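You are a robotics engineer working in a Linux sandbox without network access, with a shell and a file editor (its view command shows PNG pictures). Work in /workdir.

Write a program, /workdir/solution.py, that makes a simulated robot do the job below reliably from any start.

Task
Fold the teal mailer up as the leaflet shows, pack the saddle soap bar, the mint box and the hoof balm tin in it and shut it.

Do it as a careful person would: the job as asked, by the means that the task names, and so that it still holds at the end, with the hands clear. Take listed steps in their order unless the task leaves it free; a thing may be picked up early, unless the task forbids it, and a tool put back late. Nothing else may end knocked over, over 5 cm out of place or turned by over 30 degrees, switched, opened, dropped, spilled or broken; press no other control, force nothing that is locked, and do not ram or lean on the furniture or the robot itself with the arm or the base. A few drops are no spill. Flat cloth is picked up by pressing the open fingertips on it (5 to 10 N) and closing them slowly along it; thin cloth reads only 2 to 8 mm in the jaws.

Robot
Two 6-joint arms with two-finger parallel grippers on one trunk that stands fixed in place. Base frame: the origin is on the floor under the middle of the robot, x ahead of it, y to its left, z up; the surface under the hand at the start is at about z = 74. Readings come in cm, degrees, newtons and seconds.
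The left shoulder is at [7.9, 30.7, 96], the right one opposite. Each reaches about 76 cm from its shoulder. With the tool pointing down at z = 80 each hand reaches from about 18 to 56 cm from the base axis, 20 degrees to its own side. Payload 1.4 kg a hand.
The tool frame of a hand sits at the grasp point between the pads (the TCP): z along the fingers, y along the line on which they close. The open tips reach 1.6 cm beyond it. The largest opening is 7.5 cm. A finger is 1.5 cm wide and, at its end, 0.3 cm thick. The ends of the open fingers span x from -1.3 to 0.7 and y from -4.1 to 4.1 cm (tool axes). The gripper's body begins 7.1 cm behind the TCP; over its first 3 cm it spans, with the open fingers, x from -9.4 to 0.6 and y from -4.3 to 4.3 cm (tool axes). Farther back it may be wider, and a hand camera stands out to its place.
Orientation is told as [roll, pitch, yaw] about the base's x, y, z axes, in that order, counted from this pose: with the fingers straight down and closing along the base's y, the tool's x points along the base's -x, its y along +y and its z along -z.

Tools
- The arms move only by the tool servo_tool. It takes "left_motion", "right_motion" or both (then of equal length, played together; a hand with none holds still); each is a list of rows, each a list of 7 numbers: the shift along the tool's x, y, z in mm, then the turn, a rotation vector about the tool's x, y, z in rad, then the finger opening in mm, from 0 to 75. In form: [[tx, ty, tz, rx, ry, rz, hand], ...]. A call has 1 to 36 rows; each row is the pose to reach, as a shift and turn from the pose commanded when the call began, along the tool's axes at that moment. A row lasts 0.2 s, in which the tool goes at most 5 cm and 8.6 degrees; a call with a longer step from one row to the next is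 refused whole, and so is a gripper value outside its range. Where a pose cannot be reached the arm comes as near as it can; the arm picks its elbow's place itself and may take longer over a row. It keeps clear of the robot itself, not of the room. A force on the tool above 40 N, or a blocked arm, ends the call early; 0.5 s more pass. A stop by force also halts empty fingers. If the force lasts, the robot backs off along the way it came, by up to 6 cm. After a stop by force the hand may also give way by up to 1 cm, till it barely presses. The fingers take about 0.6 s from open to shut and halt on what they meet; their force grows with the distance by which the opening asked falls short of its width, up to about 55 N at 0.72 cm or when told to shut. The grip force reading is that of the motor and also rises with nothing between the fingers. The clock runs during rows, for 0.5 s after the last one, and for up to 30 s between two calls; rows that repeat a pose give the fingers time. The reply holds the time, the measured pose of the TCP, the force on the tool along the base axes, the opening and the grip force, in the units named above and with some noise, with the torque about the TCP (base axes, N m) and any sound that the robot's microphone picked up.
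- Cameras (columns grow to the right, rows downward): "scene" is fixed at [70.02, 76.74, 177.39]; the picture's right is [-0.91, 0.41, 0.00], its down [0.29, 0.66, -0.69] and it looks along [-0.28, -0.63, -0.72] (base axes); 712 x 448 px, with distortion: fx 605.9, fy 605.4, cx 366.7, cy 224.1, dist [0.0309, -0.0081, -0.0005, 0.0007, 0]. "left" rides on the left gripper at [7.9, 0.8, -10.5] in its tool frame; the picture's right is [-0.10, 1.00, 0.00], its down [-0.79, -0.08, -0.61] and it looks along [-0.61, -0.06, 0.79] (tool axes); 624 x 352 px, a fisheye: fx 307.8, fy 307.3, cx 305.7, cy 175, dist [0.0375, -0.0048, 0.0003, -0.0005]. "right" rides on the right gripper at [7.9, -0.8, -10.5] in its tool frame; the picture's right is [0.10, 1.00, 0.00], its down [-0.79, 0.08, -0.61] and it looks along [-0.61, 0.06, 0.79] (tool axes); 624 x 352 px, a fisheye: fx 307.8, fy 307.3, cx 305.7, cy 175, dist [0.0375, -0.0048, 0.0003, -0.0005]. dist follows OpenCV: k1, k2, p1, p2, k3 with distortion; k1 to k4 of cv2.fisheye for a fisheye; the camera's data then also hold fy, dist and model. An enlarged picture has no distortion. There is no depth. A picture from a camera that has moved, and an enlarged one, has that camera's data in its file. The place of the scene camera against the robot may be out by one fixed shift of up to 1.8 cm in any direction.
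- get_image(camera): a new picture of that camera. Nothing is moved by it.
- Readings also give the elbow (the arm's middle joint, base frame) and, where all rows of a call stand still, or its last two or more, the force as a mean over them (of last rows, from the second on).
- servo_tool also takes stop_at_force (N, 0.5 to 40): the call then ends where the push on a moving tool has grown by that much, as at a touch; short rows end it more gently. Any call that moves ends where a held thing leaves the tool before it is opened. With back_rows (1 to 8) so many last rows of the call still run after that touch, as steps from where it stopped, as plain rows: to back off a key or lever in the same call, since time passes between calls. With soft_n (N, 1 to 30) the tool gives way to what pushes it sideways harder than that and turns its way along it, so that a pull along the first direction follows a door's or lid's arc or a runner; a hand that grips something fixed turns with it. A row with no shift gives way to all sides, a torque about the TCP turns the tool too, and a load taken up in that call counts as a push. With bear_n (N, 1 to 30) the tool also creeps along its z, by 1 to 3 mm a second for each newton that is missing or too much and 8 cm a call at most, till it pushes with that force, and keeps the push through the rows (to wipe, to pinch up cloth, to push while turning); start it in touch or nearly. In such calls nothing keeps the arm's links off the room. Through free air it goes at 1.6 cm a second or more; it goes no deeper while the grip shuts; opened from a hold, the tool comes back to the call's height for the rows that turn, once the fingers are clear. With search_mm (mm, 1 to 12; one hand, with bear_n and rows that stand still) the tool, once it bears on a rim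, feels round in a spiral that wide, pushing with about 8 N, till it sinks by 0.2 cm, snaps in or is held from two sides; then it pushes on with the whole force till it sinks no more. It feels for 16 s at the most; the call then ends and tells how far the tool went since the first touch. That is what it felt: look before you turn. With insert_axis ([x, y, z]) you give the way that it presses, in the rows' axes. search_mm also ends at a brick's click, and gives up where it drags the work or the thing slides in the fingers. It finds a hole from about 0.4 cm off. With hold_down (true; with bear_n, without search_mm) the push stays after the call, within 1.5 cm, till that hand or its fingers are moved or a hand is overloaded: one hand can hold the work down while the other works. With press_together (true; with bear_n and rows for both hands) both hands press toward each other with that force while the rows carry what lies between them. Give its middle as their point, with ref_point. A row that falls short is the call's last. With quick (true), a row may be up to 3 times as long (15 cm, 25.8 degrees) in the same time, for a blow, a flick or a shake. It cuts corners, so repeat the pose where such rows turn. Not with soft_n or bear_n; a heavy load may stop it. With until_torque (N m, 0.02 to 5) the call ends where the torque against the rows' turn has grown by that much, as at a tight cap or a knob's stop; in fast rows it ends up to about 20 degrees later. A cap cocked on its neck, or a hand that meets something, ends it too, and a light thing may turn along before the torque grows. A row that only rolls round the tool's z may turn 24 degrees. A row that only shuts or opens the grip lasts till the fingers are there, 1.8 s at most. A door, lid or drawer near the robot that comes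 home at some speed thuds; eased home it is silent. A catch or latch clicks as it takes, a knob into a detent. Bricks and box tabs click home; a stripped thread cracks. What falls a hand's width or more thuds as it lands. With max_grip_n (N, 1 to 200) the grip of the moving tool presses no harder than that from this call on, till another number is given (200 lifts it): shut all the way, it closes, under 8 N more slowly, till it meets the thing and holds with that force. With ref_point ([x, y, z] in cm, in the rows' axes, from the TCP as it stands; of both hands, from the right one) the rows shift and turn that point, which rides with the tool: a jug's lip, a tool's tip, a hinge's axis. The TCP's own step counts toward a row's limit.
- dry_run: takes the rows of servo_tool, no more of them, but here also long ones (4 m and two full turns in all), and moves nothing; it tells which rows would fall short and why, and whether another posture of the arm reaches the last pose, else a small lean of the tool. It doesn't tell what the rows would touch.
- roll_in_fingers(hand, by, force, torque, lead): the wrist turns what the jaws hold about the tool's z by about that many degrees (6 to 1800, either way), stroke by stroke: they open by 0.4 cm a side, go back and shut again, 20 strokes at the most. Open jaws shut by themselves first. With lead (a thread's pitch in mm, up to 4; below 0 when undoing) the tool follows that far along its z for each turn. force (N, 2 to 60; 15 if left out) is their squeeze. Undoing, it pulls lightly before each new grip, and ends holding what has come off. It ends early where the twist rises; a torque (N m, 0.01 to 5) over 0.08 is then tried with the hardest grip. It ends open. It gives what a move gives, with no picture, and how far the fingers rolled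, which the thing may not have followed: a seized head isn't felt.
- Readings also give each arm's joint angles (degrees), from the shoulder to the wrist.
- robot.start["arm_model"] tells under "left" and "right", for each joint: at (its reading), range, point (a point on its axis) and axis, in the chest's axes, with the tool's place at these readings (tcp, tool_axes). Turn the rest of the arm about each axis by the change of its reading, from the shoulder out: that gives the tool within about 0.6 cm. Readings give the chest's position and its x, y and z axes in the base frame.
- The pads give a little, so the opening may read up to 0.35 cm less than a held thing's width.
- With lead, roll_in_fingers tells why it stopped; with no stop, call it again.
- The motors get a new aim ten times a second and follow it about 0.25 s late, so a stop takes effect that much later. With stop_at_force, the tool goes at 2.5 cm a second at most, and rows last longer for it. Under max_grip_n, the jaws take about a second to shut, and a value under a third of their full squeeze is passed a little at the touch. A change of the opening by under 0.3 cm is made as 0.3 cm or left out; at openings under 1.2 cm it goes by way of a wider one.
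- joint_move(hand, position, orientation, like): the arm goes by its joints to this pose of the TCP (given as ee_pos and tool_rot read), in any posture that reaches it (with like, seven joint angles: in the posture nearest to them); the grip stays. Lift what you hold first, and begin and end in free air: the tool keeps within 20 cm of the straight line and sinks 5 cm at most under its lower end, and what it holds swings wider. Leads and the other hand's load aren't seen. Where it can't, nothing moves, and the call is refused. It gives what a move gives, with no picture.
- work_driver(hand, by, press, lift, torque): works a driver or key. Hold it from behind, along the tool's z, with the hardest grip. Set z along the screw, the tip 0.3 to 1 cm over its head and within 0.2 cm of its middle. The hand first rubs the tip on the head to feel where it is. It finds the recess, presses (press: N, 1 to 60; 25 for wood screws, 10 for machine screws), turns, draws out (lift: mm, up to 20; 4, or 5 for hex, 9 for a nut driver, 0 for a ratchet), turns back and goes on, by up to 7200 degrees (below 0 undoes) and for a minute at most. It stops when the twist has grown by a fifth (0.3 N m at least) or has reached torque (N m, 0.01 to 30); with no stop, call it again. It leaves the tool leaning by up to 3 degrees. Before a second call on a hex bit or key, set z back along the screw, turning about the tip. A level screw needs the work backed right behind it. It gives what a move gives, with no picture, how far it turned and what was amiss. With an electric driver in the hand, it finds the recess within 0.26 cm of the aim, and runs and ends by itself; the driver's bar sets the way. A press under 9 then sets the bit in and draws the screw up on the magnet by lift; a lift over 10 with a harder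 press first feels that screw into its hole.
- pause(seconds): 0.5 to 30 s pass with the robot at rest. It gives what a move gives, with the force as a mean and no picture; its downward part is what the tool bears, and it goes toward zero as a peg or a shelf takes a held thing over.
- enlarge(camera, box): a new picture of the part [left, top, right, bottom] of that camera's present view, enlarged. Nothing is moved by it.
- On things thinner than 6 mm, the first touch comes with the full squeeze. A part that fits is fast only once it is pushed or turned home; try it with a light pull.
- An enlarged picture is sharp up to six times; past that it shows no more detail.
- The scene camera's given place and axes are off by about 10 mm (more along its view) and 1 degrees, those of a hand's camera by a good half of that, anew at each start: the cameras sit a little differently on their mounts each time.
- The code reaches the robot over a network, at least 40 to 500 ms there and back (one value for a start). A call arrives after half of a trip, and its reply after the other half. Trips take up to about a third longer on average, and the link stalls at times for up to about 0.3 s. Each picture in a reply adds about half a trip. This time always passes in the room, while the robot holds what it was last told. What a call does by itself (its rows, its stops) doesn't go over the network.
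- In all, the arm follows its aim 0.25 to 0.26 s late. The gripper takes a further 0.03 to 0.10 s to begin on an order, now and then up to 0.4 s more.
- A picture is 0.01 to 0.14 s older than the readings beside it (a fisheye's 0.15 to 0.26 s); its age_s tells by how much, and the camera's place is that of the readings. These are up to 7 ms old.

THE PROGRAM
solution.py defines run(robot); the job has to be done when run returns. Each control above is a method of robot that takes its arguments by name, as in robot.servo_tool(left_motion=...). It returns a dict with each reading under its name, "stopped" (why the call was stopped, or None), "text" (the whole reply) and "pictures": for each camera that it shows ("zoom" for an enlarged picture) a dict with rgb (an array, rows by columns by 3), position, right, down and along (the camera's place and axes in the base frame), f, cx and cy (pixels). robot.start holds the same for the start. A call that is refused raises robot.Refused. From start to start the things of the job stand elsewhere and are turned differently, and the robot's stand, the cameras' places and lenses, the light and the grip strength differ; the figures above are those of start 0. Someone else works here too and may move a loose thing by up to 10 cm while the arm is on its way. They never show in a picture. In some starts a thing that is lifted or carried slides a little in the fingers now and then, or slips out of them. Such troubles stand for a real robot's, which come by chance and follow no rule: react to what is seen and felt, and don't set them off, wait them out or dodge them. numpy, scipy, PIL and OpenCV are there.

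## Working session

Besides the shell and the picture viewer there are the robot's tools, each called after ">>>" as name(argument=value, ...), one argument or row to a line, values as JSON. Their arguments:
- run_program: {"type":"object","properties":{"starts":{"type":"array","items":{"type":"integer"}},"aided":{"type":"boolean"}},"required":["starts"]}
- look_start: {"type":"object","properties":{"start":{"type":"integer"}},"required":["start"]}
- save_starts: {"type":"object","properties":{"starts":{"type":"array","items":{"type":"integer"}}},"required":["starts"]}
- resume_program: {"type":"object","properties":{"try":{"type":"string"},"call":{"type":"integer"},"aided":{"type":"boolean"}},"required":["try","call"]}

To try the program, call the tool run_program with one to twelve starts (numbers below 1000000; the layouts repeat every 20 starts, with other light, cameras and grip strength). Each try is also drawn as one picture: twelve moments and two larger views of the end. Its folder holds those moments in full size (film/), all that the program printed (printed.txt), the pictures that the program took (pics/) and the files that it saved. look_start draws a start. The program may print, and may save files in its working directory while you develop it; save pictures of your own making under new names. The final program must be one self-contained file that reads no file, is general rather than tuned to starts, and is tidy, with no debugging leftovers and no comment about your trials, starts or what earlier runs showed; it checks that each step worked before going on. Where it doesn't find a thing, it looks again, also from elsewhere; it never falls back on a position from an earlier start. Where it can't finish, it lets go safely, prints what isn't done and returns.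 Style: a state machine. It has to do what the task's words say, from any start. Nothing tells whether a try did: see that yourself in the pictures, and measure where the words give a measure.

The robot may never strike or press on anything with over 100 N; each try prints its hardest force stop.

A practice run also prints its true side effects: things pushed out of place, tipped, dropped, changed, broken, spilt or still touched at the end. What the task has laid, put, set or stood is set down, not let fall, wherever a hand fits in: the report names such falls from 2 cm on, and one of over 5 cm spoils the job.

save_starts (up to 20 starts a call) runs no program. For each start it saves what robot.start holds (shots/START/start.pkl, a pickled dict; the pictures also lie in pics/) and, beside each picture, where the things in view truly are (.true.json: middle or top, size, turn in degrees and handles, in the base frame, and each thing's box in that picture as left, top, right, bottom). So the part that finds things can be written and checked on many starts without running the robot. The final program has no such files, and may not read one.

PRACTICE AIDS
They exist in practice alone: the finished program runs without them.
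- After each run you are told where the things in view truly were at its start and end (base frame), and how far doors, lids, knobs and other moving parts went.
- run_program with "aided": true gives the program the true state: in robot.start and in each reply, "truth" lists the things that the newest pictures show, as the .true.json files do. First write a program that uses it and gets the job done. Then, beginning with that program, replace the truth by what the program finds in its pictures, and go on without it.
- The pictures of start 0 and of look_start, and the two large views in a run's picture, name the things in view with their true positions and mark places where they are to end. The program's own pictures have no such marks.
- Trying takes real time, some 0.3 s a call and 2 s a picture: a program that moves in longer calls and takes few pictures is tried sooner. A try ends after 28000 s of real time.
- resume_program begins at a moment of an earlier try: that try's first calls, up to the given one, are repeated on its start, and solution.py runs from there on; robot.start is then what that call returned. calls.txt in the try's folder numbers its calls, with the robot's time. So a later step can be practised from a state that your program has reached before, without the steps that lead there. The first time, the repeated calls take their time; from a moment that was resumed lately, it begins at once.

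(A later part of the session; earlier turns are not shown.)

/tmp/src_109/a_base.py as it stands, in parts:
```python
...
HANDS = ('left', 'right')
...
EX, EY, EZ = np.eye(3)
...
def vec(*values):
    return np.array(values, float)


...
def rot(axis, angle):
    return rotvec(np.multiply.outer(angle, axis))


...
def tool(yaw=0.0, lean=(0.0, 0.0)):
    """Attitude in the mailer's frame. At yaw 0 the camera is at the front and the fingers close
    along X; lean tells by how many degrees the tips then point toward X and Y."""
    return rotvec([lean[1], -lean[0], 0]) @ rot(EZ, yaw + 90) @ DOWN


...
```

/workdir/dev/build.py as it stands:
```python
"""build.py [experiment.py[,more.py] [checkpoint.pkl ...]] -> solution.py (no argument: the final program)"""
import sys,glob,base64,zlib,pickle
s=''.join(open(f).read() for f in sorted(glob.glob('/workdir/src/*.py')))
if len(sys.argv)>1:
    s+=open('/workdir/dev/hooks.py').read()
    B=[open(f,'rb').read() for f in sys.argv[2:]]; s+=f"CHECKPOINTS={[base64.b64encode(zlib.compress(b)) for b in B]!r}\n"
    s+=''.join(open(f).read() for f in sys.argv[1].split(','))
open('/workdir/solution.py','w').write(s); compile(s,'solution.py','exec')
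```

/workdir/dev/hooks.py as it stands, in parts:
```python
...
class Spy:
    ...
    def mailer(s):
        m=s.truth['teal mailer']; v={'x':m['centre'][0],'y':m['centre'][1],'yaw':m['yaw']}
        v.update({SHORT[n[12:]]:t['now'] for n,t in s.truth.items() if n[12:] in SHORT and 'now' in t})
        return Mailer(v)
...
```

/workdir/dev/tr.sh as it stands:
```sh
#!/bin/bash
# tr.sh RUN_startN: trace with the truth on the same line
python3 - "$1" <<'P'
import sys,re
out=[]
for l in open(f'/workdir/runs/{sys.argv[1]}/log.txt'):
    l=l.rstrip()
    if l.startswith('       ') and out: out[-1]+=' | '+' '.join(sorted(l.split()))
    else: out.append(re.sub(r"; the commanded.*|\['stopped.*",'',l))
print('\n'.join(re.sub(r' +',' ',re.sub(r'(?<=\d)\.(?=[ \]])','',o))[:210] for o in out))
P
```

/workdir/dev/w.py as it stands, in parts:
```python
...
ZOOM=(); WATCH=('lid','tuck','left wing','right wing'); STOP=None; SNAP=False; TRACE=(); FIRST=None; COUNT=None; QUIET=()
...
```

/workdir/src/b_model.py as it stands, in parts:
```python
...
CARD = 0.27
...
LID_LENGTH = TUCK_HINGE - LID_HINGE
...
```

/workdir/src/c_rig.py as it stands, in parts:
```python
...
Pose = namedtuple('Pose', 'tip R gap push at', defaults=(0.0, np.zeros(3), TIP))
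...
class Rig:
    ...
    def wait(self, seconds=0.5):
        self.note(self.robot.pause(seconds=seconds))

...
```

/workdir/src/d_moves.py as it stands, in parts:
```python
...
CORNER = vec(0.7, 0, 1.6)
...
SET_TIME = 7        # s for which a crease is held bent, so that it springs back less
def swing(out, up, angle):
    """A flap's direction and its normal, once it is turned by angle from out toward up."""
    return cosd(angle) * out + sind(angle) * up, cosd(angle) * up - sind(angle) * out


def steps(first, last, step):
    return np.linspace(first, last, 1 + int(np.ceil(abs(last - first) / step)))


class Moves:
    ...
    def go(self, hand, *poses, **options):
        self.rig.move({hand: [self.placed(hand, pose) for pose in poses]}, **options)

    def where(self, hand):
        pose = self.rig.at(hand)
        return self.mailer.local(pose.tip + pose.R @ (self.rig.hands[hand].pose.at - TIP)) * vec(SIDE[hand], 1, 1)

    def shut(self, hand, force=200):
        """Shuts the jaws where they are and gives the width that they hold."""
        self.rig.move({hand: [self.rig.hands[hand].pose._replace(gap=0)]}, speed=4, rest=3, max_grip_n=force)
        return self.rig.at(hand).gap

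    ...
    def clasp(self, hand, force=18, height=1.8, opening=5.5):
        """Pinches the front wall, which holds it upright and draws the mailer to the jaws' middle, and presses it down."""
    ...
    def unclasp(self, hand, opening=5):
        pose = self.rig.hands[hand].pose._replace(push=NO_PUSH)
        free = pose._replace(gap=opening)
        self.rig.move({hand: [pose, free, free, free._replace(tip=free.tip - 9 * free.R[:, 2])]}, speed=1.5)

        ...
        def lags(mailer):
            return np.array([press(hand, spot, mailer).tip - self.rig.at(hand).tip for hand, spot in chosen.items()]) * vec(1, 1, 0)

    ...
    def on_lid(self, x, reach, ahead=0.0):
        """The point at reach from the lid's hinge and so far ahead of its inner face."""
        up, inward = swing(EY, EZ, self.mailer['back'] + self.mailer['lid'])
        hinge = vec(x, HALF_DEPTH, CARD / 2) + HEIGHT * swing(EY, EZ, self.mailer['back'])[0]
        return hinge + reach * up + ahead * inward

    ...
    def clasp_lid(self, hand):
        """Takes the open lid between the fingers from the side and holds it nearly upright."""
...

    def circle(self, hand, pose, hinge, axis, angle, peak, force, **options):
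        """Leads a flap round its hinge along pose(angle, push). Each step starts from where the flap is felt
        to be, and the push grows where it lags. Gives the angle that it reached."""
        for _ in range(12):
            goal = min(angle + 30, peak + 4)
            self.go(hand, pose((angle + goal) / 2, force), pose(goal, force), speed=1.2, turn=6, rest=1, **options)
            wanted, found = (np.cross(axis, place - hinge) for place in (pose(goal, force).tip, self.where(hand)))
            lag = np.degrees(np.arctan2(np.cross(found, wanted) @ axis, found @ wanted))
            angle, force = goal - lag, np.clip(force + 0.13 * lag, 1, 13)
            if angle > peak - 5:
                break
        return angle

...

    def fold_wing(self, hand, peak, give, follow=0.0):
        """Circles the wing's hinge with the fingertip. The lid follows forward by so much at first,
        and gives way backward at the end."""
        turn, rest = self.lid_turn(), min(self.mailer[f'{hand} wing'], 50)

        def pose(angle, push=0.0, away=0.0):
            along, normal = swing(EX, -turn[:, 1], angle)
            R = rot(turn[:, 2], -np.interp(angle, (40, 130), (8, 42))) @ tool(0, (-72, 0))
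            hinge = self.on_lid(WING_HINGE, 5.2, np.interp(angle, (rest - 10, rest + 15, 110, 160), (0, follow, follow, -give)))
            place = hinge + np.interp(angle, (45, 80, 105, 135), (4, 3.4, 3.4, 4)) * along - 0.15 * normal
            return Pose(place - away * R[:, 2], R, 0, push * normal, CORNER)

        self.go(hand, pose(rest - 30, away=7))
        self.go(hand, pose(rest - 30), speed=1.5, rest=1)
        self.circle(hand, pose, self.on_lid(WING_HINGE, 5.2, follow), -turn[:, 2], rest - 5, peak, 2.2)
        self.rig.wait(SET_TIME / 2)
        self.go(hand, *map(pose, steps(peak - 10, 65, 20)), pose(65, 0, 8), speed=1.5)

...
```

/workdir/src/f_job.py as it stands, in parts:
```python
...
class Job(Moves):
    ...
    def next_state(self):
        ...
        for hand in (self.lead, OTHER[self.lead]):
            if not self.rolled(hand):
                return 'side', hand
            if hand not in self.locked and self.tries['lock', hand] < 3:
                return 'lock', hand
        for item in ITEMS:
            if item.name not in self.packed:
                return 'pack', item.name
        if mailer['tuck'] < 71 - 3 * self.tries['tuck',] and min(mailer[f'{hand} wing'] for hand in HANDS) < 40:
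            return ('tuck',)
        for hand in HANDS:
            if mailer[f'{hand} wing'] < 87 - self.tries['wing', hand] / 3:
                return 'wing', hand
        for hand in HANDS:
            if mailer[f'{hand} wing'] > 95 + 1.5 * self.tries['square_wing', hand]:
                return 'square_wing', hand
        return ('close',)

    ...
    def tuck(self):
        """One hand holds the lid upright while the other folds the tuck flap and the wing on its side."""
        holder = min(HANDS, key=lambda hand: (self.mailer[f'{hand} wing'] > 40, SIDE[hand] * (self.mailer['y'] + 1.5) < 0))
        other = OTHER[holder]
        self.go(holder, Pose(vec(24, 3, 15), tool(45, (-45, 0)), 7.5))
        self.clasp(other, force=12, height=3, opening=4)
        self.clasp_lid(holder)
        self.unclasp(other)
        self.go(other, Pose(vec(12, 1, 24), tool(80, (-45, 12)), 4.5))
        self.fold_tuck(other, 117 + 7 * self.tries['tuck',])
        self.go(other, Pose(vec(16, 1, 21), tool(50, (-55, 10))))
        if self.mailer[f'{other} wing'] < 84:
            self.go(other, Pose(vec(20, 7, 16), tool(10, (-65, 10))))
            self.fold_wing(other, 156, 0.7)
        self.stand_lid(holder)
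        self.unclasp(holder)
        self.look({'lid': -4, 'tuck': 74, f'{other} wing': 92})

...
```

```bash
cd /workdir && cat src/c_rig.py; cat src/a_base.py
```

```text
# ---------------------------------------------------------------- motion

Pose = namedtuple('Pose', 'tip R gap push at', defaults=(0.0, np.zeros(3), TIP))
Pose.__doc__ = """Place of the point between the fingertips, attitude, opening, and the push on the work
with the point of the tool where it acts."""

ROW_SHIFT, ROW_TURN, ROWS_IN_CALL = 4.8, 8.2, 36


def between(a, b, part):
    R = rotvec(part * logrot(b.R @ a.R.T)) @ a.R
    return Pose(a.tip + part * (b.tip - a.tip), R, *(x + part * (y - x) for x, y in zip(a[2:], b[2:])))


def turn_between(a, b):
    return np.linalg.norm(logrot(a @ b.T))


def read_pose(reply, hand, gap):
    R = Rotation.from_euler('xyz', reply[hand + '_tool_rot'], degrees=True).as_matrix() @ DOWN
    return Pose(vec(*reply[hand + '_ee_pos']), R, gap)


class Hand(Arm):
    """Turns wanted poses and pushes into aims for the soft, sticky joints."""

    def __init__(self, hand, start):
        super().__init__(hand, start)
        self.name = hand
        self.take_over(start, min(start[hand + '_finger_gap'], 7.5))

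    def take_over(self, reply, gap):
        """Goes on from where the arm is read to be, as at the start and after a stop."""
        self.aim, self.lead = read_pose(reply, self.name, gap), np.zeros(6)
        self.recalibrated(reply)

    def recalibrated(self, reply):
        self.pose = self.measured(reply)._replace(gap=self.aim.gap)
        self.q = self.joints(self.pose)[0]

    def measured(self, reply):
        q = read_joints(reply, self.name)
        chain = forward(self.side, q + self.deviation(q, self.lead))
        return Pose(chain.tcp + chain.R @ TIP, chain.R, reply[self.name + '_finger_gap'])

    def joints(self, pose):
        return inverse(self.side, pose.tip - pose.R @ TIP, pose.R)

    def ease(self, *poses):
        """How easily all these poses are taken up; below 0, one is out of reach or too near the trunk."""
        solutions = [(*self.joints(pose), pose.gap) for pose in poses]
        return min(min(margin - 4, 5 * (trunk_clearance(self.side, q, gap) - 0.7)) for q, margin, gap in solutions)

    def sweep(self, pose, start=None):
        """A path to the pose that turns each joint evenly, and so stays within its range."""
        start = start or self.pose
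        chains = forward(self.side, np.linspace(self.joints(start)[0], self.joints(pose)[0], 9)[1:-1])
        gaps = np.linspace(start.gap, pose.gap, 9)[1:-1]
        return [Pose(tcp + R @ TIP, R, gap) for tcp, R, gap in zip(chains.tcp, chains.R, gaps)] + [pose]

    def aim_at(self, pose):
        """The pose of the TCP to ask for, so that the tool takes up this pose and pushes as it tells."""
        q = self.joints(pose)[0]
        self.lead = np.clip(self.lead + 6 * (q - self.q), -DEAD_BAND, DEAD_BAND)
        self.q, self.pose = q, pose
        chain = forward(self.side, q)
        give = joint_torques(chain, chain.tcp + chain.R @ pose.at, pose.push) / STIFFNESS
        q = np.clip(q - self.deviation(q, self.lead) + self.lead - DROOP + give, JOINT_LOW, JOINT_HIGH)
        tcp, R = forward(self.side, q)[:2]
        return Pose(tcp + max(0.3 - trunk_clearance(self.side, q, pose.gap), 0) * EX, R, pose.gap)

    def row(self, aim):
        shift, turn = self.aim.R.T @ (aim.tip - self.aim.tip), logrot(self.aim.R.T @ aim.R)
        return [*map(float, np.r_[10 * shift, np.radians(turn), np.clip(10 * aim.gap, 0, 75)])]


class Rig:
    """Both arms and their cameras."""

    def __init__(self, robot):
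        self.robot, self.reply = robot, robot.start
        self.hands = {hand: Hand(hand, robot.start) for hand in HANDS}
        self.clicked, self.laden, self.adrift = False, None, False

    def move(self, paths, speed=2.5, turn=5.0, rest=0, **options):
        """Takes each hand through its poses, in straight lines and in step with the other hand.
        speed and turn are per row of 0.2 s; rest rows at the end let the arm catch up."""
        legs = max(map(len, paths.values()))
        paths = {hand: [self.hands[hand].pose, *path] + path[-1:] * (legs - len(path)) for hand, path in paths.items()}
        steps = {hand: [] for hand in paths}
        for leg in range(legs):
            ends = {hand: path[leg:leg + 2] for hand, path in paths.items()}
            count = int(np.ceil(max(max(np.linalg.norm(b.tip - a.tip) / speed, turn_between(a.R, b.R) / turn,
                                        np.linalg.norm(b.push - a.push) / 2.5, abs(b.gap - a.gap) / speed / 2, 0.5)
                                    for a, b in ends.values())))
            for hand, (a, b) in ends.items():
                steps[hand] += [between(a, b, (i + 1) / count) for i in range(count)]
        self.play({hand: poses + poses[-1:] * rest for hand, poses in steps.items()}, **options)

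    def play(self, steps, **options):
        if any(self.hands[hand].joints(pose)[1] < -1 for hand, poses in steps.items() for pose in poses):
            raise Setback('a pose is out of reach')
        aims = [{hand: self.hands[hand].aim_at(pose) for hand, pose in zip(steps, poses)}
                for poses in zip(*steps.values())]
        while aims:
            aims = self.send(aims, options)

    def send(self, aims, options):
        """Sends as many of the aims as fit into one call and gives those that are still to go."""
        before = {hand: arm.aim for hand, arm in self.hands.items()}
        rows, last = [], before
        for aim in aims:
            count = 1 + int(max(max(np.linalg.norm(pose.tip - last[hand].tip) / ROW_SHIFT,
                                    turn_between(pose.R, last[hand].R) / ROW_TURN) for hand, pose in aim.items()))
            rows += [{hand: between(last[hand], pose, (i + 1) / count) for hand, pose in aim.items()}
                     for i in range(count)]
            last = aim
        sent = rows[:ROWS_IN_CALL]
        self.note(self.robot.servo_tool(**options, **{hand + '_motion': [self.hands[hand].row(row[hand]) for row in sent]
                                                      for hand in sent[0]}))
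        for hand, aim in sent[-1].items():
            self.hands[hand].aim = aim
        trouble = self.reply['stopped'] or ('short by' in self.reply['text'] and 'an arm fell short')
        if not trouble:
            return rows[ROWS_IN_CALL:]
        self.adrift = not self.reply['stopped']
        row = re.search(r'row (\d+)', trouble)
        if row and 'left the tool' in trouble and not self.laden:
            for hand, arm in self.hands.items():
                arm.aim = read_pose(self.reply, hand, arm.aim.gap)
            return [{**before, **aim} for aim in rows[min(int(row[1]), len(sent)) - 1:]]
        for arm in self.hands.values():
            arm.take_over(self.reply, arm.aim.gap)
        raise Setback(trouble)

    def note(self, reply):
        self.reply = reply
        self.clicked |= 'click' in reply['text'].lower()

    def regain(self):
        """After a row fell short the commanded pose is unknown; a move by joints sets it anew."""
        for hand, arm in self.hands.items():
            orientation = Rotation.from_matrix(arm.aim.R @ DOWN).as_euler('xyz', degrees=True)
            self.note(self.robot.joint_move(hand=hand, position=arm.aim.tip.tolist(), orientation=orientation.tolist(),
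                                            like=self.reply[hand + '_joint angles']))
        self.adrift = False

    def wait(self, seconds=0.5):
        self.note(self.robot.pause(seconds=seconds))

    def at(self, hand):
        return self.hands[hand].measured(self.reply)

    def view(self, hand, picture=None):
        picture = picture or self.robot.get_image(camera=hand)['pictures'][hand]
        arm = self.hands[hand]
        R = picture_axes(picture) @ arm.seat[1].T
        q = inverse(arm.side, picture['position'] - R @ arm.seat[0], R)[0]
        return View(hand, picture, q, arm.lead, arm.camera(q + arm.deviation(q, arm.lead)))
"""Folds the teal mailer, packs the soap, the mint box and the tin in it and shuts it.

Lengths are in cm, angles in degrees, forces in N. The mailer's frame has its origin on the table
under the middle of the base, X to the right, Y toward the lid and Z up.
"""
import re
from collections import Counter, namedtuple

import cv2
import numpy as np
from scipy.optimize import least_squares
from scipy.spatial import KDTree
from scipy.spatial.transform import Rotation

TABLE = 74.0
HANDS = ('left', 'right')
SIDE = {'left': -1, 'right': 1}
OTHER = {'left': 'right', 'right': 'left'}
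EX, EY, EZ = np.eye(3)


class Setback(Exception):
    """A step did not work out; it may be tried again after a new look."""


# ---------------------------------------------------------------- geometry

def vec(*values):
    return np.array(values, float)


def unit(v):
    return np.asarray(v, float) / (np.linalg.norm(v, axis=-1, keepdims=True) + 1e-12)


def sind(angle):
    return np.sin(np.radians(angle))


def cosd(angle):
    return np.cos(np.radians(angle))


def wrap(angle, period=360):
    return (angle + period / 2) % period - period / 2


def rotvec(v):
    return Rotation.from_rotvec(v, degrees=True).as_matrix()


def logrot(R):
    return Rotation.from_matrix(R).as_rotvec(degrees=True)


def rot(axis, angle):
    return rotvec(np.multiply.outer(angle, axis))


DOWN = np.diag([-1.0, 1.0, -1.0])


def tool(yaw=0.0, lean=(0.0, 0.0)):
    """Attitude in the mailer's frame. At yaw 0 the camera is at the front and the fingers close
    along X; lean tells by how many degrees the tips then point toward X and Y."""
    return rotvec([lean[1], -lean[0], 0]) @ rot(EZ, yaw + 90) @ DOWN


# ---------------------------------------------------------------- arms

JOINT_LOW = vec(-148, -88, 2, -88, 2, -118)
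JOINT_HIGH = vec(173, 118, 175, 88, 178, 118)
STIFFNESS = np.radians(vec(80, 80, 80, 10, 10, 10))     # N m per degree
DEAD_BAND = vec(0.38, 1.15, 0.87, 0.85, 0.9, 0.9)       # by so much friction holds a joint back
DROOP = vec(0, 0.1, 0.14, 0.1, 0, 0)
BACKLASH = vec(0.2, 0.12, 0.06, 0.1, 0.1, 0.08)
UPPER_ARM, FOREARM, WRIST_LINK, HAND_LINK = 26.4, vec(24.5, 0, 6), 7.4, vec(4.4, 0, 16.63)
LINK_MASSES = vec(1.3, 1.0, 0.45, 0.4, 0.6)
FLANGE = np.array([[0, 0, 1.0], [0, 1, 0], [-1, 0, 0]])
TIP = vec(0, 0, 1.6)
HULL = np.array([(x, y, z, 0.3) for x in (-9.4, 0.6) for y in (-4.3, 4.3) for z in (-7.1, -10.1)]
                + [(7.9, 0, -10.5, 2.9), (-4.4, 0, -13, 3.1), (-4.4, 0, -16.6, 3.5)])      # balls: x, y, z, radius

Chain = namedtuple('Chain', 'tcp R origins axes')


def arm_base(side):
    return vec(6, -30 * side, 96)


def forward(side, q):
    """The tool's pose and each joint's origin and axis for angles q (..., 6)."""
    q1, q2, q3, q4, q5, q6 = np.moveaxis(np.asarray(q, float), -1, 0)
    R1 = rot(EZ, side * q1)
    R3 = R1 @ rot(EY, q2 + q3 - 90)
    R4 = R3 @ rot(EY, q4)
    R5 = R4 @ rot(EZ, -side * (q5 - 90))
    R = R5 @ rot(EX, side * q6) @ FLANGE
    shoulder = arm_base(side) + 2 * R1[..., 0]
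    elbow = shoulder + UPPER_ARM * (R1 @ rot(EY, q2))[..., 2]
    knuckle = elbow + R3 @ FOREARM
    wrist = knuckle + WRIST_LINK * R4[..., 0]
    origins = [shoulder - 2 * R1[..., 0], shoulder, elbow, knuckle, wrist, wrist]
    axes = [side * R1[..., 2], R1[..., 1], R1[..., 1], R1[..., 1], -side * R4[..., 2], side * R5[..., 0]]
    return Chain(wrist + R @ HAND_LINK, R, np.stack(origins, -2), np.stack(axes, -2))


def inverse(side, tcp, R):
    """Joint angles for a pose of the tool, and their least distance from a limit (below 0: out of reach)."""
    wrist = tcp - R @ HAND_LINK - arm_base(side)
    swing = np.degrees(np.arctan2(wrist[1], wrist[0]))
    pitch, yaw, roll = Rotation.from_matrix(rot(EZ, -swing) @ R @ FLANGE.T).as_euler('YZX', degrees=True)
    out = np.hypot(*wrist[:2]) - 2 - WRIST_LINK * cosd(pitch)
    up = wrist[2] + WRIST_LINK * sind(pitch)
    span, fore = np.hypot(out, up), np.linalg.norm(FOREARM)

    def corner(a, b, c):
        return np.degrees(np.arccos(np.clip((a * a + b * b - c * c) / (2 * a * b), -1, 1)))

    q2 = 90 - np.degrees(np.arctan2(up, out)) - corner(UPPER_ARM, span, fore)
    q3 = 180 - corner(UPPER_ARM, fore, span) + np.degrees(np.arctan2(FOREARM[2], FOREARM[0]))
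    q = vec(side * swing, q2, q3, pitch - q2 - q3 + 90, 90 - side * yaw, side * roll)
    return q, min((q - JOINT_LOW).min(), (JOINT_HIGH - q).min(), 4 * (UPPER_ARM + fore - span - 0.5))


def trunk_clearance(side, q, gap):
    """How far the hand, its camera and its wrist keep from the platform and the arms' columns."""
    chain = forward(side, q)
    hull = np.vstack([HULL, [(0, y * (gap / 2 + 0.3), 1.6, 0.3) for y in (-1, 1)]])
    balls = np.vstack([chain.tcp + hull[:, :3] @ chain.R.T, chain.origins[4] - 5.8 * side * chain.axes[4]])
    platform = np.linalg.norm(np.maximum(np.abs(balls - vec(0, 0, 80)) - vec(17.3, 43, 5), 0), axis=1)
    beside = np.hypot(balls[:, 0] - 6, np.abs(balls[:, 1]) - 30) - 6.5
    column = np.hypot(np.maximum(beside, 0), np.maximum(balls[:, 2] - 98, 0))
    return (np.minimum(platform, column) - np.r_[hull[:, 3], 3.7]).min()


def joint_torques(chain, point, force):
    """N m at each joint for a force at a point."""
    return (chain.axes * np.cross(point - chain.origins, force)).sum(-1) / 100


def weight_torques(chain):
    _, shoulder, elbow, knuckle, wrist, _ = chain.origins
    centres = [(shoulder + elbow) / 2, (elbow + knuckle) / 2, knuckle, wrist, wrist + 8 * chain.R[:, 2]]
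    return sum(joint_torques(chain, centre, -9.81 * mass * EZ) * (np.arange(6) <= last)
               for centre, mass, last in zip(centres, LINK_MASSES, (1, 2, 2, 3, 5)))


class Arm:
    """What lies between an arm's readings and its true pose: joint offsets, sag and the camera's seat."""

    PRIOR = np.r_[np.zeros(6), 0, 0.1, 0.3, 0.3, 0.3, 0, np.zeros(6)]
    SPREAD = np.r_[1, 1, 1.5, 3, 3, 3, 1e-3, 0.15, 0.3, 0.5, 0.5, 1e-3, 0.4, 0.4, 0.4, 0.7, 0.7, 0.7]

    def __init__(self, hand, start):
        self.side = SIDE[hand]
        self.errors = self.PRIOR.copy()
        chain, picture = forward(self.side, read_joints(start, hand)), start['pictures'][hand]
        self.seat = chain.R.T @ (picture['position'] - chain.tcp), chain.R.T @ picture_axes(picture)

    def deviation(self, q, lead):
        sag = self.errors[6:12] * weight_torques(forward(self.side, q))
        return self.errors[:6] + sag - BACKLASH * lead / DEAD_BAND

    def camera(self, q_true):
        chain = forward(self.side, q_true)
        position, axes = self.seat[0] + self.errors[12:15], self.seat[1] @ rotvec(self.errors[15:])
        return chain.tcp + chain.R @ position, chain.R @ axes


def read_joints(reply, hand):
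    return np.array(reply[hand + '_joint angles'], float)[[0, 1, 3, 4, 5, 6]]


def picture_axes(picture):
    return Rotation.from_matrix(np.stack([picture[k] for k in ('right', 'down', 'along')], 1)).as_matrix()
```

```bash
cd /workdir
cat > dev/o.py <<'E'
TRACE=('fold_tuck',); SNAP='z'; ZOOM=((0,3,12),14); WATCH=('lid','tuck','back'); COUNT=1
E
python3 dev/build.py dev/w.py,dev/o.py runs/133_start88/ck_351.pkl; for s in 86 88 89 91 92 93 96 97 98 100 101 103; do n=$(grep -E "^[0-9]+ t[0-9]+ tuck" runs/133_start$s/log.txt | head -1 | cut -d' ' -f1); echo -n "$s $n: "; awk -v n=$n '$1>n+10 && $1<n+24 {printf "%s%.1f ", substr($4,1,1), $2-p} {p=$2}' runs/133_start$s/calls.txt; echo; done
```

```text
86 363: s2.6 s1.5 s1.8 s7.1 s1.3 p7.7 s2.9 s4.5 s2.6 s1.4 s1.9 s1.7 s1.3 
88 351: s2.6 s1.7 s2.0 s7.2 s1.4 s1.4 s1.7 p7.7 s3.8 s4.6 s2.6 s1.5 s2.0 
89 347: s2.0 s1.6 s1.8 s7.0 s1.2 p7.5 s3.0 s4.4 s2.4 s1.5 s2.0 s1.6 s1.4 
91 383: s2.5 s1.4 s2.0 s7.0 s1.2 p7.5 s3.0 s4.9 s2.4 s1.4 s1.9 s1.6 s1.2 
92 378: s2.6 s1.7 s1.9 s7.0 s1.3 p7.7 s2.8 s5.0 s2.5 s1.5 s1.9 s1.7 s1.2 
93 368: s2.8 s1.7 s2.1 s7.2 s1.5 p7.8 s3.4 s5.1 s2.7 s1.6 s2.1 s1.8 s1.7 
96 419: s2.7 s1.7 s1.9 s7.3 s1.4 p7.7 s3.2 s4.6 s2.6 s1.6 s2.0 s1.8 s1.7 
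97 381: s2.6 s1.5 s1.8 s7.1 s1.3 p7.6 s2.9 s4.5 s2.4 s1.5 s1.8 s1.7 s1.4 
98 381: s2.5 s1.5 s1.8 s7.1 s1.3 s1.2 p7.7 s3.2 s4.5 s2.6 s1.4 s1.9 s1.7 
100 427: s2.5 s1.7 s2.0 s7.1 s1.3 p7.6 s2.9 s5.0 s2.4 s1.5 s1.9 s1.7 s1.3 
101 380: s2.6 s1.6 s1.9 s7.0 s1.3 p7.6 s3.0 s4.5 s2.5 s1.7 s1.9 s1.6 s1.3 
103 400: s2.1 s1.6 s2.0 s7.2 s1.4 p7.7 s3.0 s5.1 s2.6 s1.7 s2.0 s1.7 s1.4 
```

>>> resume_program(
  try="133_start88",
  call=351,
  aided=true,
)

```text
start 88: the program ran to its end; ended at 1097 s after 42 calls; force stops 0; side effects: none; picture: runs/134_start88/film.png
truly, at the start (base frame, cm): teal mailer middle [35.4, -6.7, 74.1], turned -123.0 degrees; saddle soap bar middle [54.4, 21.2, 74.9], turned -51.0 degrees; teal mailer inside top [35.7, -6.9, 74.3], turned -123.0 degrees; mint box middle [29.9, 14.4, 74.8], turned 143.0 degrees; hoof balm tin middle [47.3, -35.0, 74.9], turned -69.0 degrees; teal mailer right back ear middle [36.1, -20.6, 74.1], turned to 0.0 degrees (shut 90.0, open 0.0); teal mailer right outer wall middle [28.6, -17.1, 74.1], turned to -0.0 degrees (shut 90.0, open 0.0); teal mailer right wall top middle [26.7, -20.1, 74.1], turned to -0.0 degrees (shut 90.0, open 0.0); teal mailer right inner wall middle [24.8, -22.9, 74.1], turned to -0.0 degrees (shut 90.0, open 0.0); teal mailer right lid wing middle [43.4, -24.5, 74.1], turned to 0.0 degrees (shut 90.0, open 0.0); teal mailer left front ear middle [34.7, 7.2, 74.1], turned to -0.0 degrees (shut 90.0, open 0.0); teal mailer back wall middle [42.4, -11.2, 74.1], turned to -0.0 degrees (shut 90.0, open 0.0); teal mailer right front ear middle [22.4, -11.6, 74.1], turned to -0.0 degrees (shut 90.0, open 0.0); teal mailer lid middle [49.2, -15.7, 74.1], turned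 to -0.0 degrees (shut 90.0, open 0.0); teal mailer left outer wall middle [42.3, 3.8, 74.1], turned to -0.0 degrees (shut 90.0, open 0.0); teal mailer left wall top middle [44.2, 6.7, 74.1], turned to -0.0 degrees (shut 90.0, open 0.0)
truly, at the end (base frame, cm): teal mailer middle [41.0, -1.9, 74.1], turned -92.0 degrees; saddle soap bar middle [42.1, 3.0, 75.2], turned -2.0 degrees; teal mailer inside top [41.4, -1.9, 74.3], turned -92.0 degrees; mint box middle [41.7, -1.3, 75.1], turned 178.0 degrees; hoof balm tin middle [40.4, -5.7, 75.2], turned 26.0 degrees; teal mailer left lid wing middle [44.3, 5.8, 85.5], turned to 99.8 degrees (shut 90.0, open 0.0); teal mailer right lid wing middle [45.7, -12.5, 85.4], turned to 8.7 degrees (shut 90.0, open 0.0); teal mailer right wall top middle [40.8, -11.0, 80.5], turned to 81.0 degrees (shut 90.0, open 0.0); teal mailer left wall top middle [41.2, 7.1, 80.5], turned to 80.6 degrees (shut 90.0, open 0.0); teal mailer right outer wall middle [40.7, -11.3, 77.3], turned to 89.6 degrees (shut 90.0, open 0.0); teal mailer right inner wall middle [40.8, -10.6, 77.5], turned to 98.3 degrees (shut 90.0, open 0.0); teal mailer left outer wall middle [41.2, 7.4, 77.3], turned to 89.6 degrees (shut 90.0, open 0.0); teal mailer left inner wall middle [41.2, 6.7, 77.5], turned to 98.7 degrees (shut 90.0, open 0.0); teal mailer tuck flap middle [43.8, -2.0, 90.9], turned to 81.7 degrees (shut 90.0, open 0.0); teal mailer right back ear middle [43.6, -11.0, 77.1], turned to 89.5 degrees (shut 90.0, open 0.0); teal mailer lid middle [46.4, -2.1, 85.4], turned to -3.0 degrees (shut 90.0, open 0.0)
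truly, parts that move: teal mailer right back ear turns from 90 (shut) to 0 (open) degrees: 0 at the start, -72.2 to 155 on the way, 89.5 at the end; teal mailer right outer wall turns from 90 (shut) to 0 (open) degrees: -0 at the start, -0 to 90.5 on the way, 89.6 at the end; teal mailer right wall top turns from 90 (shut) to 0 (open) degrees: -0 at the start, -0 to 99.5 on the way, 81 at the end; teal mailer right inner wall turns from 90 (shut) to 0 (open) degrees: -0 at the start, -0 to 100.2 on the way, 98.3 at the end; teal mailer right lid wing turns from 90 (shut) to 0 (open) degrees: 0 at the start, 0 to 32.9 on the way, 8.7 at the end; teal mailer left front ear turns from 90 (shut) to 0 (open) degrees: -0 at the start, -32.7 to 165.9 on the way, 89.5 at the end; teal mailer back wall turns from 90 (shut) to 0 (open) degrees: -0 at the start, -0.1 to 159.3 on the way, 90.2 at the end; teal mailer right front ear turns from 90 (shut) to 0 (open) degrees: -0 at the start, -32.7 to 170.9 on the way, 89.5 at the end
```

```bash
cd /workdir; dev/tr.sh 134_start88; ls runs/134_start88/pics | head -40
```

```text
351 t996 tuck
 363 fold_tuck l tip=[ 4.6 9.4 25.2] e=[-0.3 1.3 0.3] dR=[ 4 -1 0] g=4.40 | M(40.1,-1.9,74.2,-90) back=91 lid=-10 tuck=-1
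 365 fold_tuck l tip=[-0.1 7.5 19.8] e=[-0.1 -0.1 -0.1] dR=[-0 0 0] g=4.40 | M(40.1,-1.9,74.2,-90) back=91 lid=-10 tuck=-1
 367 fold_tuck l tip=[ 0.3 2.1 15.3] e=[ 0.2 0 -0.2] dR=[0 0 1] g=4.45 | M(39.6,-1.8,74.1,-89) back=91 lid=-10 tuck=81
 369 circle l tip=[ 0 2.7 14.1] e=[0 0.3 0.5] dR=[ 1 -0 0] g=4.45 | M(40.0,-2.1,74.2,-90) back=90 lid=-10 tuck=104
 371 circle l tip=[ 0.1 3.1 12.8] e=[ 0.1 0.2 -0.1] dR=[ 0 1 -0] g=4.45 | M(40.0,-2.1,74.2,-90) back=90 lid=-10 tuck=136
 374 fold_tuck l tip=[ 4.8 -1.8 19.2] e=[-0.2 0 0.3] dR=[ 1 -0 -0] g=4.40 | M(40.1,-2.1,74.1,-90) back=90 lid=-10 tuck=82
 saw a0.73 M(41.1,-1.3,-91) front=89 back=92 lid=-6 tuck=83 lfe=90 lbe=90 lw=100 lo=90 lt=90 li=90 rfe=90 rbe=90 rw=8 ro=90 rt=90 ri=90 | [ 0.26 -0.07 0.32] lt+9 li-9 rt+9 ri-8
404_right.json
404_right.png
418_zoom.json
418_zoom.png
420_zoom.json
420_zoom.png
422_zoom.json
422_zoom.png
424_zoom.json
424_zoom.png
426_zoom.json
426_zoom.png
430_zoom.json
430_zoom.png
447_left.json
447_left.png
448_right.json
448_right.png
```

```bash
cd /workdir && python3 - <<'E'
import re
p='src/d_moves.py'; s=open(p).read()
old=s[s.index("    def circle(self, hand"):s.index("    def fold_wing(")]
new='''    def circle(self, hand, pose, hinge, axis, angle, peak, force, most_steps=12):
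        """Leads a flap round its hinge along pose(angle, push). Each step starts from where the flap is felt
        to be, and the push grows where it lags."""
        for _ in range(most_steps):
            goal = min(angle + 30, peak + 4)
            self.go(hand, pose((angle + goal) / 2, force), pose(goal, force), speed=1.2, turn=6, rest=1)
            wanted, found = (np.cross(axis, place - hinge) for place in (pose(goal, force).tip, self.where(hand)))
            lag = np.degrees(np.arctan2(np.cross(found, wanted) @ axis, found @ wanted))
            angle, force = goal - lag, np.clip(force + 0.13 * lag, 1, 13)
            if angle > peak - 5:
                break

    def at_tuck(self, angle, push=0.0, off=0.0, away=0.0, way=1):
        """The jaws astride the tuck flap, with the rear finger on it (way 1) or the front finger under it (way -1).
        The other hand holds the lid, which still gives a little."""
        slope = self.mailer['back'] + self.mailer['lid'] + angle
        along, normal = swing(EY, EZ, slope)
        R, inward = rot(EX, np.clip(slope, 85, 158) - 90) @ tool(90, (-45, 0)), way * normal
        place = self.on_lid(0.5, LID_LENGTH) + 3.5 * along - (off + CARD / 2) * inward + 0.16 * push * inward[1] * EY
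        return Pose(place - away * R[:, 2], R, 4.5, push * inward, CORNER - 2.25 * way * EY)

    def fold_tuck(self, hand, peak):
        """The rear finger's pad leads the tuck flap over, then its tip bends it on and down."""
        pose, rest = self.at_tuck, min(self.mailer['tuck'], 70)
        self.go(hand, pose(rest, 0, 2.1, 7))
        self.go(hand, pose(rest, 0, 2.1), speed=1.5, rest=1)
        self.go(hand, pose(rest), *(pose(angle, 5) for angle in steps(rest + 12, 85, 10)), speed=0.5, turn=4)
        self.circle(hand, pose, self.on_lid(0.5, LID_LENGTH), EX, 85, peak, 5, most_steps=2)
        self.rig.wait(SET_TIME)
        self.go(hand, *map(pose, steps(peak - 10, 82, 15)), pose(82, 0, 1.5), pose(82, 0, 1.5, 7), speed=1.5)

    def unbend_tuck(self, hand, low):
        """Lifts a tuck flap that is bent too far: it has to bear on the front wall to keep the lid shut."""
        pose, rest = partial(self.at_tuck, way=-1), self.mailer['tuck']
        self.go(hand, pose(rest, 0, 2.1, 7))
        self.go(hand, pose(rest, 0, 2.1), speed=1.5, rest=1)
        self.go(hand, pose(rest), *(pose(angle, 3) for angle in steps(rest - 12, low, 10)), speed=0.5, turn=4, rest=2)
        self.rig.wait(SET_TIME / 2)
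        self.go(hand, *map(pose, steps(low + 10, 78, 15)), pose(78, 0, 2.1), pose(78, 0, 2.1, 7), speed=1.5)

'''
s=s.replace(old,new); open(p,'w').write(s)
p='src/a_base.py'; s=open(p).read()
s=s.replace("from collections import Counter, namedtuple\n","from collections import Counter, namedtuple\nfrom functools import partial\n"); open(p,'w').write(s)
E
grep -n "circle(" src/*.py
cat > dev/o.py <<'E'
TRACE=('unbend_tuck',); SNAP='z'; ZOOM=((0,3,12),14); WATCH=('lid','tuck','back')
def FIRST(self):
    holder='right'; other='left'
    self.go(holder, Pose(vec(24, 3, 15), tool(45, (-45, 0)), 7.5))
    self.clasp(other, force=12, height=3, opening=4)
    self.clasp_lid(holder)
    self.unclasp(other)
    self.go(other, Pose(vec(12, 1, 24), tool(80, (-45, 12)), 4.5))
    for low in (55,42,30,18):
        print('low',low); self.unbend_tuck(other, low)
    raise SystemExit
E
python3 dev/build.py dev/w.py,dev/o.py runs/133_start88/ck_398.pkl
```

```text
src/d_moves.py:417:    def circle(self, hand, pose, hinge, axis, angle, peak, force, most_steps=12):
src/d_moves.py:444:        self.circle(hand, pose, self.on_lid(0.5, LID_LENGTH), EX, 85, peak, 5, most_steps=2)
src/d_moves.py:471:        self.circle(hand, pose, self.on_lid(WING_HINGE, 5.2, follow), -turn[:, 2], rest - 5, peak, 2.2)
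```

>>> resume_program(
  try="133_start88",
  call=398,
  aided=true,
)

```text
start 88: the program ran to its end; ended at 1226 s after 47 calls; force stops 0; side effects: prize box lid is still touched; prize box right dust is still touched; picture: runs/135_start88/film.png
truly, at the start (base frame, cm): teal mailer middle [35.4, -6.7, 74.1], turned -123.0 degrees; saddle soap bar middle [54.4, 21.2, 74.9], turned -51.0 degrees; teal mailer inside top [35.7, -6.9, 74.3], turned -123.0 degrees; mint box middle [29.9, 14.4, 74.8], turned 143.0 degrees; hoof balm tin middle [47.3, -35.0, 74.9], turned -69.0 degrees; teal mailer right back ear middle [36.1, -20.6, 74.1], turned to 0.0 degrees (shut 90.0, open 0.0); teal mailer right outer wall middle [28.6, -17.1, 74.1], turned to -0.0 degrees (shut 90.0, open 0.0); teal mailer right wall top middle [26.7, -20.1, 74.1], turned to -0.0 degrees (shut 90.0, open 0.0); teal mailer right inner wall middle [24.8, -22.9, 74.1], turned to -0.0 degrees (shut 90.0, open 0.0); teal mailer right lid wing middle [43.4, -24.5, 74.1], turned to 0.0 degrees (shut 90.0, open 0.0); teal mailer left front ear middle [34.7, 7.2, 74.1], turned to -0.0 degrees (shut 90.0, open 0.0); teal mailer back wall middle [42.4, -11.2, 74.1], turned to -0.0 degrees (shut 90.0, open 0.0); teal mailer right front ear middle [22.4, -11.6, 74.1], turned to -0.0 degrees (shut 90.0, open 0.0); teal mailer lid middle [49.2, -15.7, 74.1], turned to -0.0 degrees (shut 90.0, open 0.0); teal mailer left outer wall middle [42.3, 3.8, 74.1], turned to -0.0 degrees (shut 90.0, open 0.0); teal mailer left wall top middle [44.2, 6.7, 74.1], turned to -0.0 degrees (shut 90.0, open 0.0)
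truly, at the end (base frame, cm): teal mailer middle [39.4, -1.2, 74.1], turned -92.0 degrees; saddle soap bar middle [40.4, 3.7, 75.2], turned -3.0 degrees; teal mailer inside top [39.8, -1.2, 74.3], turned -92.0 degrees; mint box middle [40.1, -0.5, 75.1], turned 177.0 degrees; hoof balm tin middle [38.7, -5.0, 75.2], turned 25.0 degrees; teal mailer right lid wing middle [44.9, -11.9, 85.4], turned to 3.1 degrees (shut 90.0, open 0.0); teal mailer lid middle [45.4, -1.4, 85.4], turned to -9.5 degrees (shut 90.0, open 0.0); teal mailer right wall top middle [39.1, -10.2, 80.5], turned to 81.0 degrees (shut 90.0, open 0.0); teal mailer tuck flap middle [44.8, -1.4, 92.6], turned to 41.9 degrees (shut 90.0, open 0.0); teal mailer left lid wing middle [43.5, 6.5, 85.7], turned to 99.5 degrees (shut 90.0, open 0.0); teal mailer right inner wall middle [39.1, -9.8, 77.5], turned to 98.2 degrees (shut 90.0, open 0.0); teal mailer right outer wall middle [39.1, -10.5, 77.3], turned to 89.6 degrees (shut 90.0, open 0.0); teal mailer back wall middle [44.6, -1.4, 77.3], turned to 89.8 degrees (shut 90.0, open 0.0); teal mailer left wall top middle [39.8, 7.8, 80.5], turned to 80.6 degrees (shut 90.0, open 0.0); teal mailer front wall middle [34.3, -1.0, 77.3], turned to 90.2 degrees (shut 90.0, open 0.0); teal mailer left inner wall middle [39.8, 7.5, 77.5], turned to 98.6 degrees (shut 90.0, open 0.0)
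truly, parts that move: teal mailer right back ear turns from 90 (shut) to 0 (open) degrees: 0 at the start, 0 to 89.5 on the way, 89.5 at the end; teal mailer right outer wall turns from 90 (shut) to 0 (open) degrees: -0 at the start, -0 to 89.6 on the way, 89.6 at the end; teal mailer right wall top turns from 90 (shut) to 0 (open) degrees: -0 at the start, -0 to 81 on the way, 81 at the end; teal mailer right inner wall turns from 90 (shut) to 0 (open) degrees: -0 at the start, -0 to 98.3 on the way, 98.2 at the end; teal mailer right lid wing turns from 90 (shut) to 0 (open) degrees: 0 at the start, 0 to 10.1 on the way, 3.1 at the end; teal mailer left front ear turns from 90 (shut) to 0 (open) degrees: -0 at the start, -0 to -0 on the way, -0 at the end; teal mailer back wall turns from 90 (shut) to 0 (open) degrees: -0 at the start, -0 to 91.2 on the way, 89.8 at the end; teal mailer right front ear turns from 90 (shut) to 0 (open) degrees: -0 at the start, -0 to -0 on the way, -0 at the end
```

```bash
cd /workdir; dev/tr.sh 135_start88
```

```text
low 55
 410 unbend_tuck l tip=[ 5.2 -1.6 17 ] e=[ 0.3 -0.4 -1.8] dR=[-4 2 -0] g=4.40 | M(39.1,-1.0,74.2,-92) back=90 lid=-10 tuck=90
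 412 unbend_tuck l tip=[ 0 3.6 16.6] e=[ 0 0.2 -0.3] dR=[-0 0 0] g=4.40 | M(39.1,-1.0,74.2,-92) back=90 lid=-10 tuck=90
 414 unbend_tuck l tip=[-0.2 6.7 22.2] e=[-0.2 0.8 1.5] dR=[ 3 -2 1] g=4.44 | M(39.2,-1.1,74.2,-92) back=90 lid=-10 tuck=28
 417 unbend_tuck l tip=[ 4.8 -1.2 20 ] e=[-0.2 0.2 0.4] dR=[ 1 -0 0] g=4.40 | M(39.3,-1.1,74.2,-92) back=90 lid=-10 tuck=69
low 42
 419 unbend_tuck l tip=[ 5 -1.3 18 ] e=[ 0.1 -0.2 -0.8] dR=[-1 1 0] g=4.40 | M(39.3,-1.1,74.2,-92) back=90 lid=-10 tuck=69
 421 unbend_tuck l tip=[ 0 3.5 16.9] e=[ 0 0 -0] dR=[ 0 -0 0] g=4.40 | M(39.3,-1.1,74.2,-92) back=90 lid=-10 tuck=69
 423 unbend_tuck l tip=[-0.3 8.3 22.6] e=[-0.4 1.3 1.8] dR=[ 4 -2 1] g=4.42 | M(39.4,-1.2,74.2,-93) back=90 lid=-10 tuck=13
 426 unbend_tuck l tip=[ 4.7 -1.4 20.2] e=[-0.2 0 0.5] dR=[ 1 -1 -0] g=4.40 | M(39.4,-1.2,74.1,-92) back=90 lid=-10 tuck=55
low 30
 428 unbend_tuck l tip=[ 5.2 -1.4 17.9] e=[ 0.2 -0.2 -0.8] dR=[-1 1 0] g=4.40 | M(39.4,-1.2,74.2,-92) back=90 lid=-10 tuck=55
 430 unbend_tuck l tip=[ 0.2 3.4 16.5] e=[ 0.2 -0 -0.4] dR=[-1 0 0] g=4.40 | M(39.4,-1.2,74.1,-92) back=90 lid=-10 tuck=50
 432 unbend_tuck l tip=[-0.4 9.7 22.7] e=[-0.4 1.7 1.9] dR=[ 5 -2 1] g=4.42 | M(39.4,-1.2,74.1,-93) back=90 lid=-10 tuck=1
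 435 unbend_tuck l tip=[ 4.7 -1.3 20.2] e=[-0.3 0.2 0.6] dR=[ 1 -0 -0] g=4.40 | M(39.4,-1.2,74.1,-92) back=90 lid=-10 tuck=42
low 18
 437 unbend_tuck l tip=[ 5.1 -1.3 17.9] e=[ 0.2 -0.2 -0.9] dR=[-1 1 -0] g=4.40 | M(39.4,-1.2,74.2,-92) back=90 lid=-10 tuck=42
 439 unbend_tuck l tip=[ 0 3.7 17.1] e=[0 0.2 0.1] dR=[ 0 -0 0] g=4.40 | M(39.4,-1.2,74.2,-92) back=90 lid=-10 tuck=42
 441 unbend_tuck l tip=[ 0.2 11.1 21.7] e=[0.2 2.2 1.1] dR=[ 5 -1 1] g=4.40 | M(39.4,-1.2,74.1,-92) back=90 lid=-10 tuck=26
 444 unbend_tuck l tip=[ 4.8 -1.2 20.3] e=[-0.2 0.2 0.6] dR=[ 1 -0 -0] g=4.40 | M(39.4,-1.2,74.1,-92) back=90 lid=-10 tuck=42
```

```bash
cd /workdir && python3 - <<'E'
p='src/d_moves.py'; s=open(p).read()
s=s.replace("def unbend_tuck(self, hand, low):","def unbend_tuck(self, hand):")
s=s.replace("*(pose(angle, 3) for angle in steps(rest - 12, low, 10))","*(pose(angle, 0.5) for angle in steps(rest - 12, 40, 10))")
s=s.replace("*map(pose, steps(low + 10, 78, 15))","*map(pose, steps(50, 78, 15))")
open(p,'w').write(s)
p='src/f_job.py'; s=open(p).read()
s=s.replace("""        if mailer['tuck'] < 71 - 3 * self.tries['tuck',] and min(mailer[f'{hand} wing'] for hand in HANDS) < 40:
""","""        if not 71 - 3 * self.tries['tuck',] < mailer['tuck'] < 86 and min(mailer[f'{hand} wing'] for hand in HANDS) < 40:
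""")
s=s.replace("""        self.fold_tuck(other, 117 + 7 * self.tries['tuck',])
""","""        if self.mailer['tuck'] < 80:
            self.fold_tuck(other, 117 + 7 * self.tries['tuck',])
        else:
            self.unbend_tuck(other)
""")
open(p,'w').write(s)
E
cat > dev/o.py <<'E'
TRACE=('unbend_tuck','take_lid','lower_lid','press_lid'); SNAP='z'; ZOOM=((0,3,10),14); WATCH=('lid','tuck','back','left wing','right wing')
E
python3 dev/build.py dev/w.py,dev/o.py runs/133_start88/ck_398.pkl
```

```text
(no output)
```

>>> resume_program(
  try="133_start88",
  call=398,
  aided=true,
)

```text
start 88: the program ran to its end; ended at 1383 s after 104 calls; force stops 0; side effects: none; picture: runs/136_start88/film.png
truly, at the start (base frame, cm): teal mailer middle [35.4, -6.7, 74.1], turned -123.0 degrees; saddle soap bar middle [54.4, 21.2, 74.9], turned -51.0 degrees; teal mailer inside top [35.7, -6.9, 74.3], turned -123.0 degrees; mint box middle [29.9, 14.4, 74.8], turned 143.0 degrees; hoof balm tin middle [47.3, -35.0, 74.9], turned -69.0 degrees; teal mailer right back ear middle [36.1, -20.6, 74.1], turned to 0.0 degrees (shut 90.0, open 0.0); teal mailer right outer wall middle [28.6, -17.1, 74.1], turned to -0.0 degrees (shut 90.0, open 0.0); teal mailer right wall top middle [26.7, -20.1, 74.1], turned to -0.0 degrees (shut 90.0, open 0.0); teal mailer right inner wall middle [24.8, -22.9, 74.1], turned to -0.0 degrees (shut 90.0, open 0.0); teal mailer right lid wing middle [43.4, -24.5, 74.1], turned to 0.0 degrees (shut 90.0, open 0.0); teal mailer left front ear middle [34.7, 7.2, 74.1], turned to -0.0 degrees (shut 90.0, open 0.0); teal mailer back wall middle [42.4, -11.2, 74.1], turned to -0.0 degrees (shut 90.0, open 0.0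); teal mailer right front ear middle [22.4, -11.6, 74.1], turned to -0.0 degrees (shut 90.0, open 0.0); teal mailer lid middle [49.2, -15.7, 74.1], turned to -0.0 degrees (shut 90.0, open 0.0); teal mailer left outer wall middle [42.3, 3.8, 74.1], turned to -0.0 degrees (shut 90.0, open 0.0); teal mailer left wall top middle [44.2, 6.7, 74.1], turned to -0.0 degrees (shut 90.0, open 0.0)
truly, at the end (base frame, cm): teal mailer left wall top middle [39.6, 7.6, 80.5], turned to 80.7 degrees (shut 90.0, open 0.0); teal mailer right wall top middle [39.1, -10.4, 80.5], turned to 81.1 degrees (shut 90.0, open 0.0); teal mailer left lid wing middle [39.8, 6.8, 77.9], turned to 90.2 degrees (shut 90.0, open 0.0); teal mailer left outer wall middle [39.6, 8.0, 77.3], turned to 89.6 degrees (shut 90.0, open 0.0); teal mailer right lid wing middle [39.2, -9.5, 77.9], turned to 91.2 degrees (shut 90.0, open 0.0); teal mailer right outer wall middle [39.1, -10.7, 77.3], turned to 89.6 degrees (shut 90.0, open 0.0); teal mailer left inner wall middle [39.6, 7.3, 77.5], turned to 98.6 degrees (shut 90.0, open 0.0); teal mailer right inner wall middle [39.1, -10.0, 77.5], turned to 98.1 degrees (shut 90.0, open 0.0); teal mailer lid middle [39.4, -1.4, 80.2], turned to 91.3 degrees (shut 90.0, open 0.0); teal mailer front wall middle [34.2, -1.2, 77.3], turned to 89.2 degrees (shut 90.0, open 0.0); teal mailer tuck flap middle [34.5, -1.2, 77.2], turned to 88.3 degrees (shut 90.0, open 0.0); teal mailer back wall middle [44.4, -1.5, 77.3], turned to 91.2 degrees (shut 90.0, open 0.0); mailer leaflet middle [74.3, 1.6, 87.3], turned -86.0 degrees
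truly, parts that move: teal mailer right back ear turns from 90 (shut) to 0 (open) degrees: 0 at the start, 0 to 89.5 on the way, 89.5 at the end; teal mailer right outer wall turns from 90 (shut) to 0 (open) degrees: -0 at the start, -0 to 89.6 on the way, 89.6 at the end; teal mailer right wall top turns from 90 (shut) to 0 (open) degrees: -0 at the start, -0 to 81.1 on the way, 81.1 at the end; teal mailer right inner wall turns from 90 (shut) to 0 (open) degrees: -0 at the start, -0 to 98.3 on the way, 98.1 at the end; teal mailer right lid wing turns from 90 (shut) to 0 (open) degrees: 0 at the start, 0 to 166.1 on the way, 91.2 at the end; teal mailer left front ear turns from 90 (shut) to 0 (open) degrees: -0 at the start, -0 to -0 on the way, -0 at the end; teal mailer back wall turns from 90 (shut) to 0 (open) degrees: -0 at the start, -0 to 91.2 on the way, 91.2 at the end; teal mailer right front ear turns from 90 (shut) to 0 (open) degrees: -0 at the start, -0 to -0 on the way, -0 at the end
```

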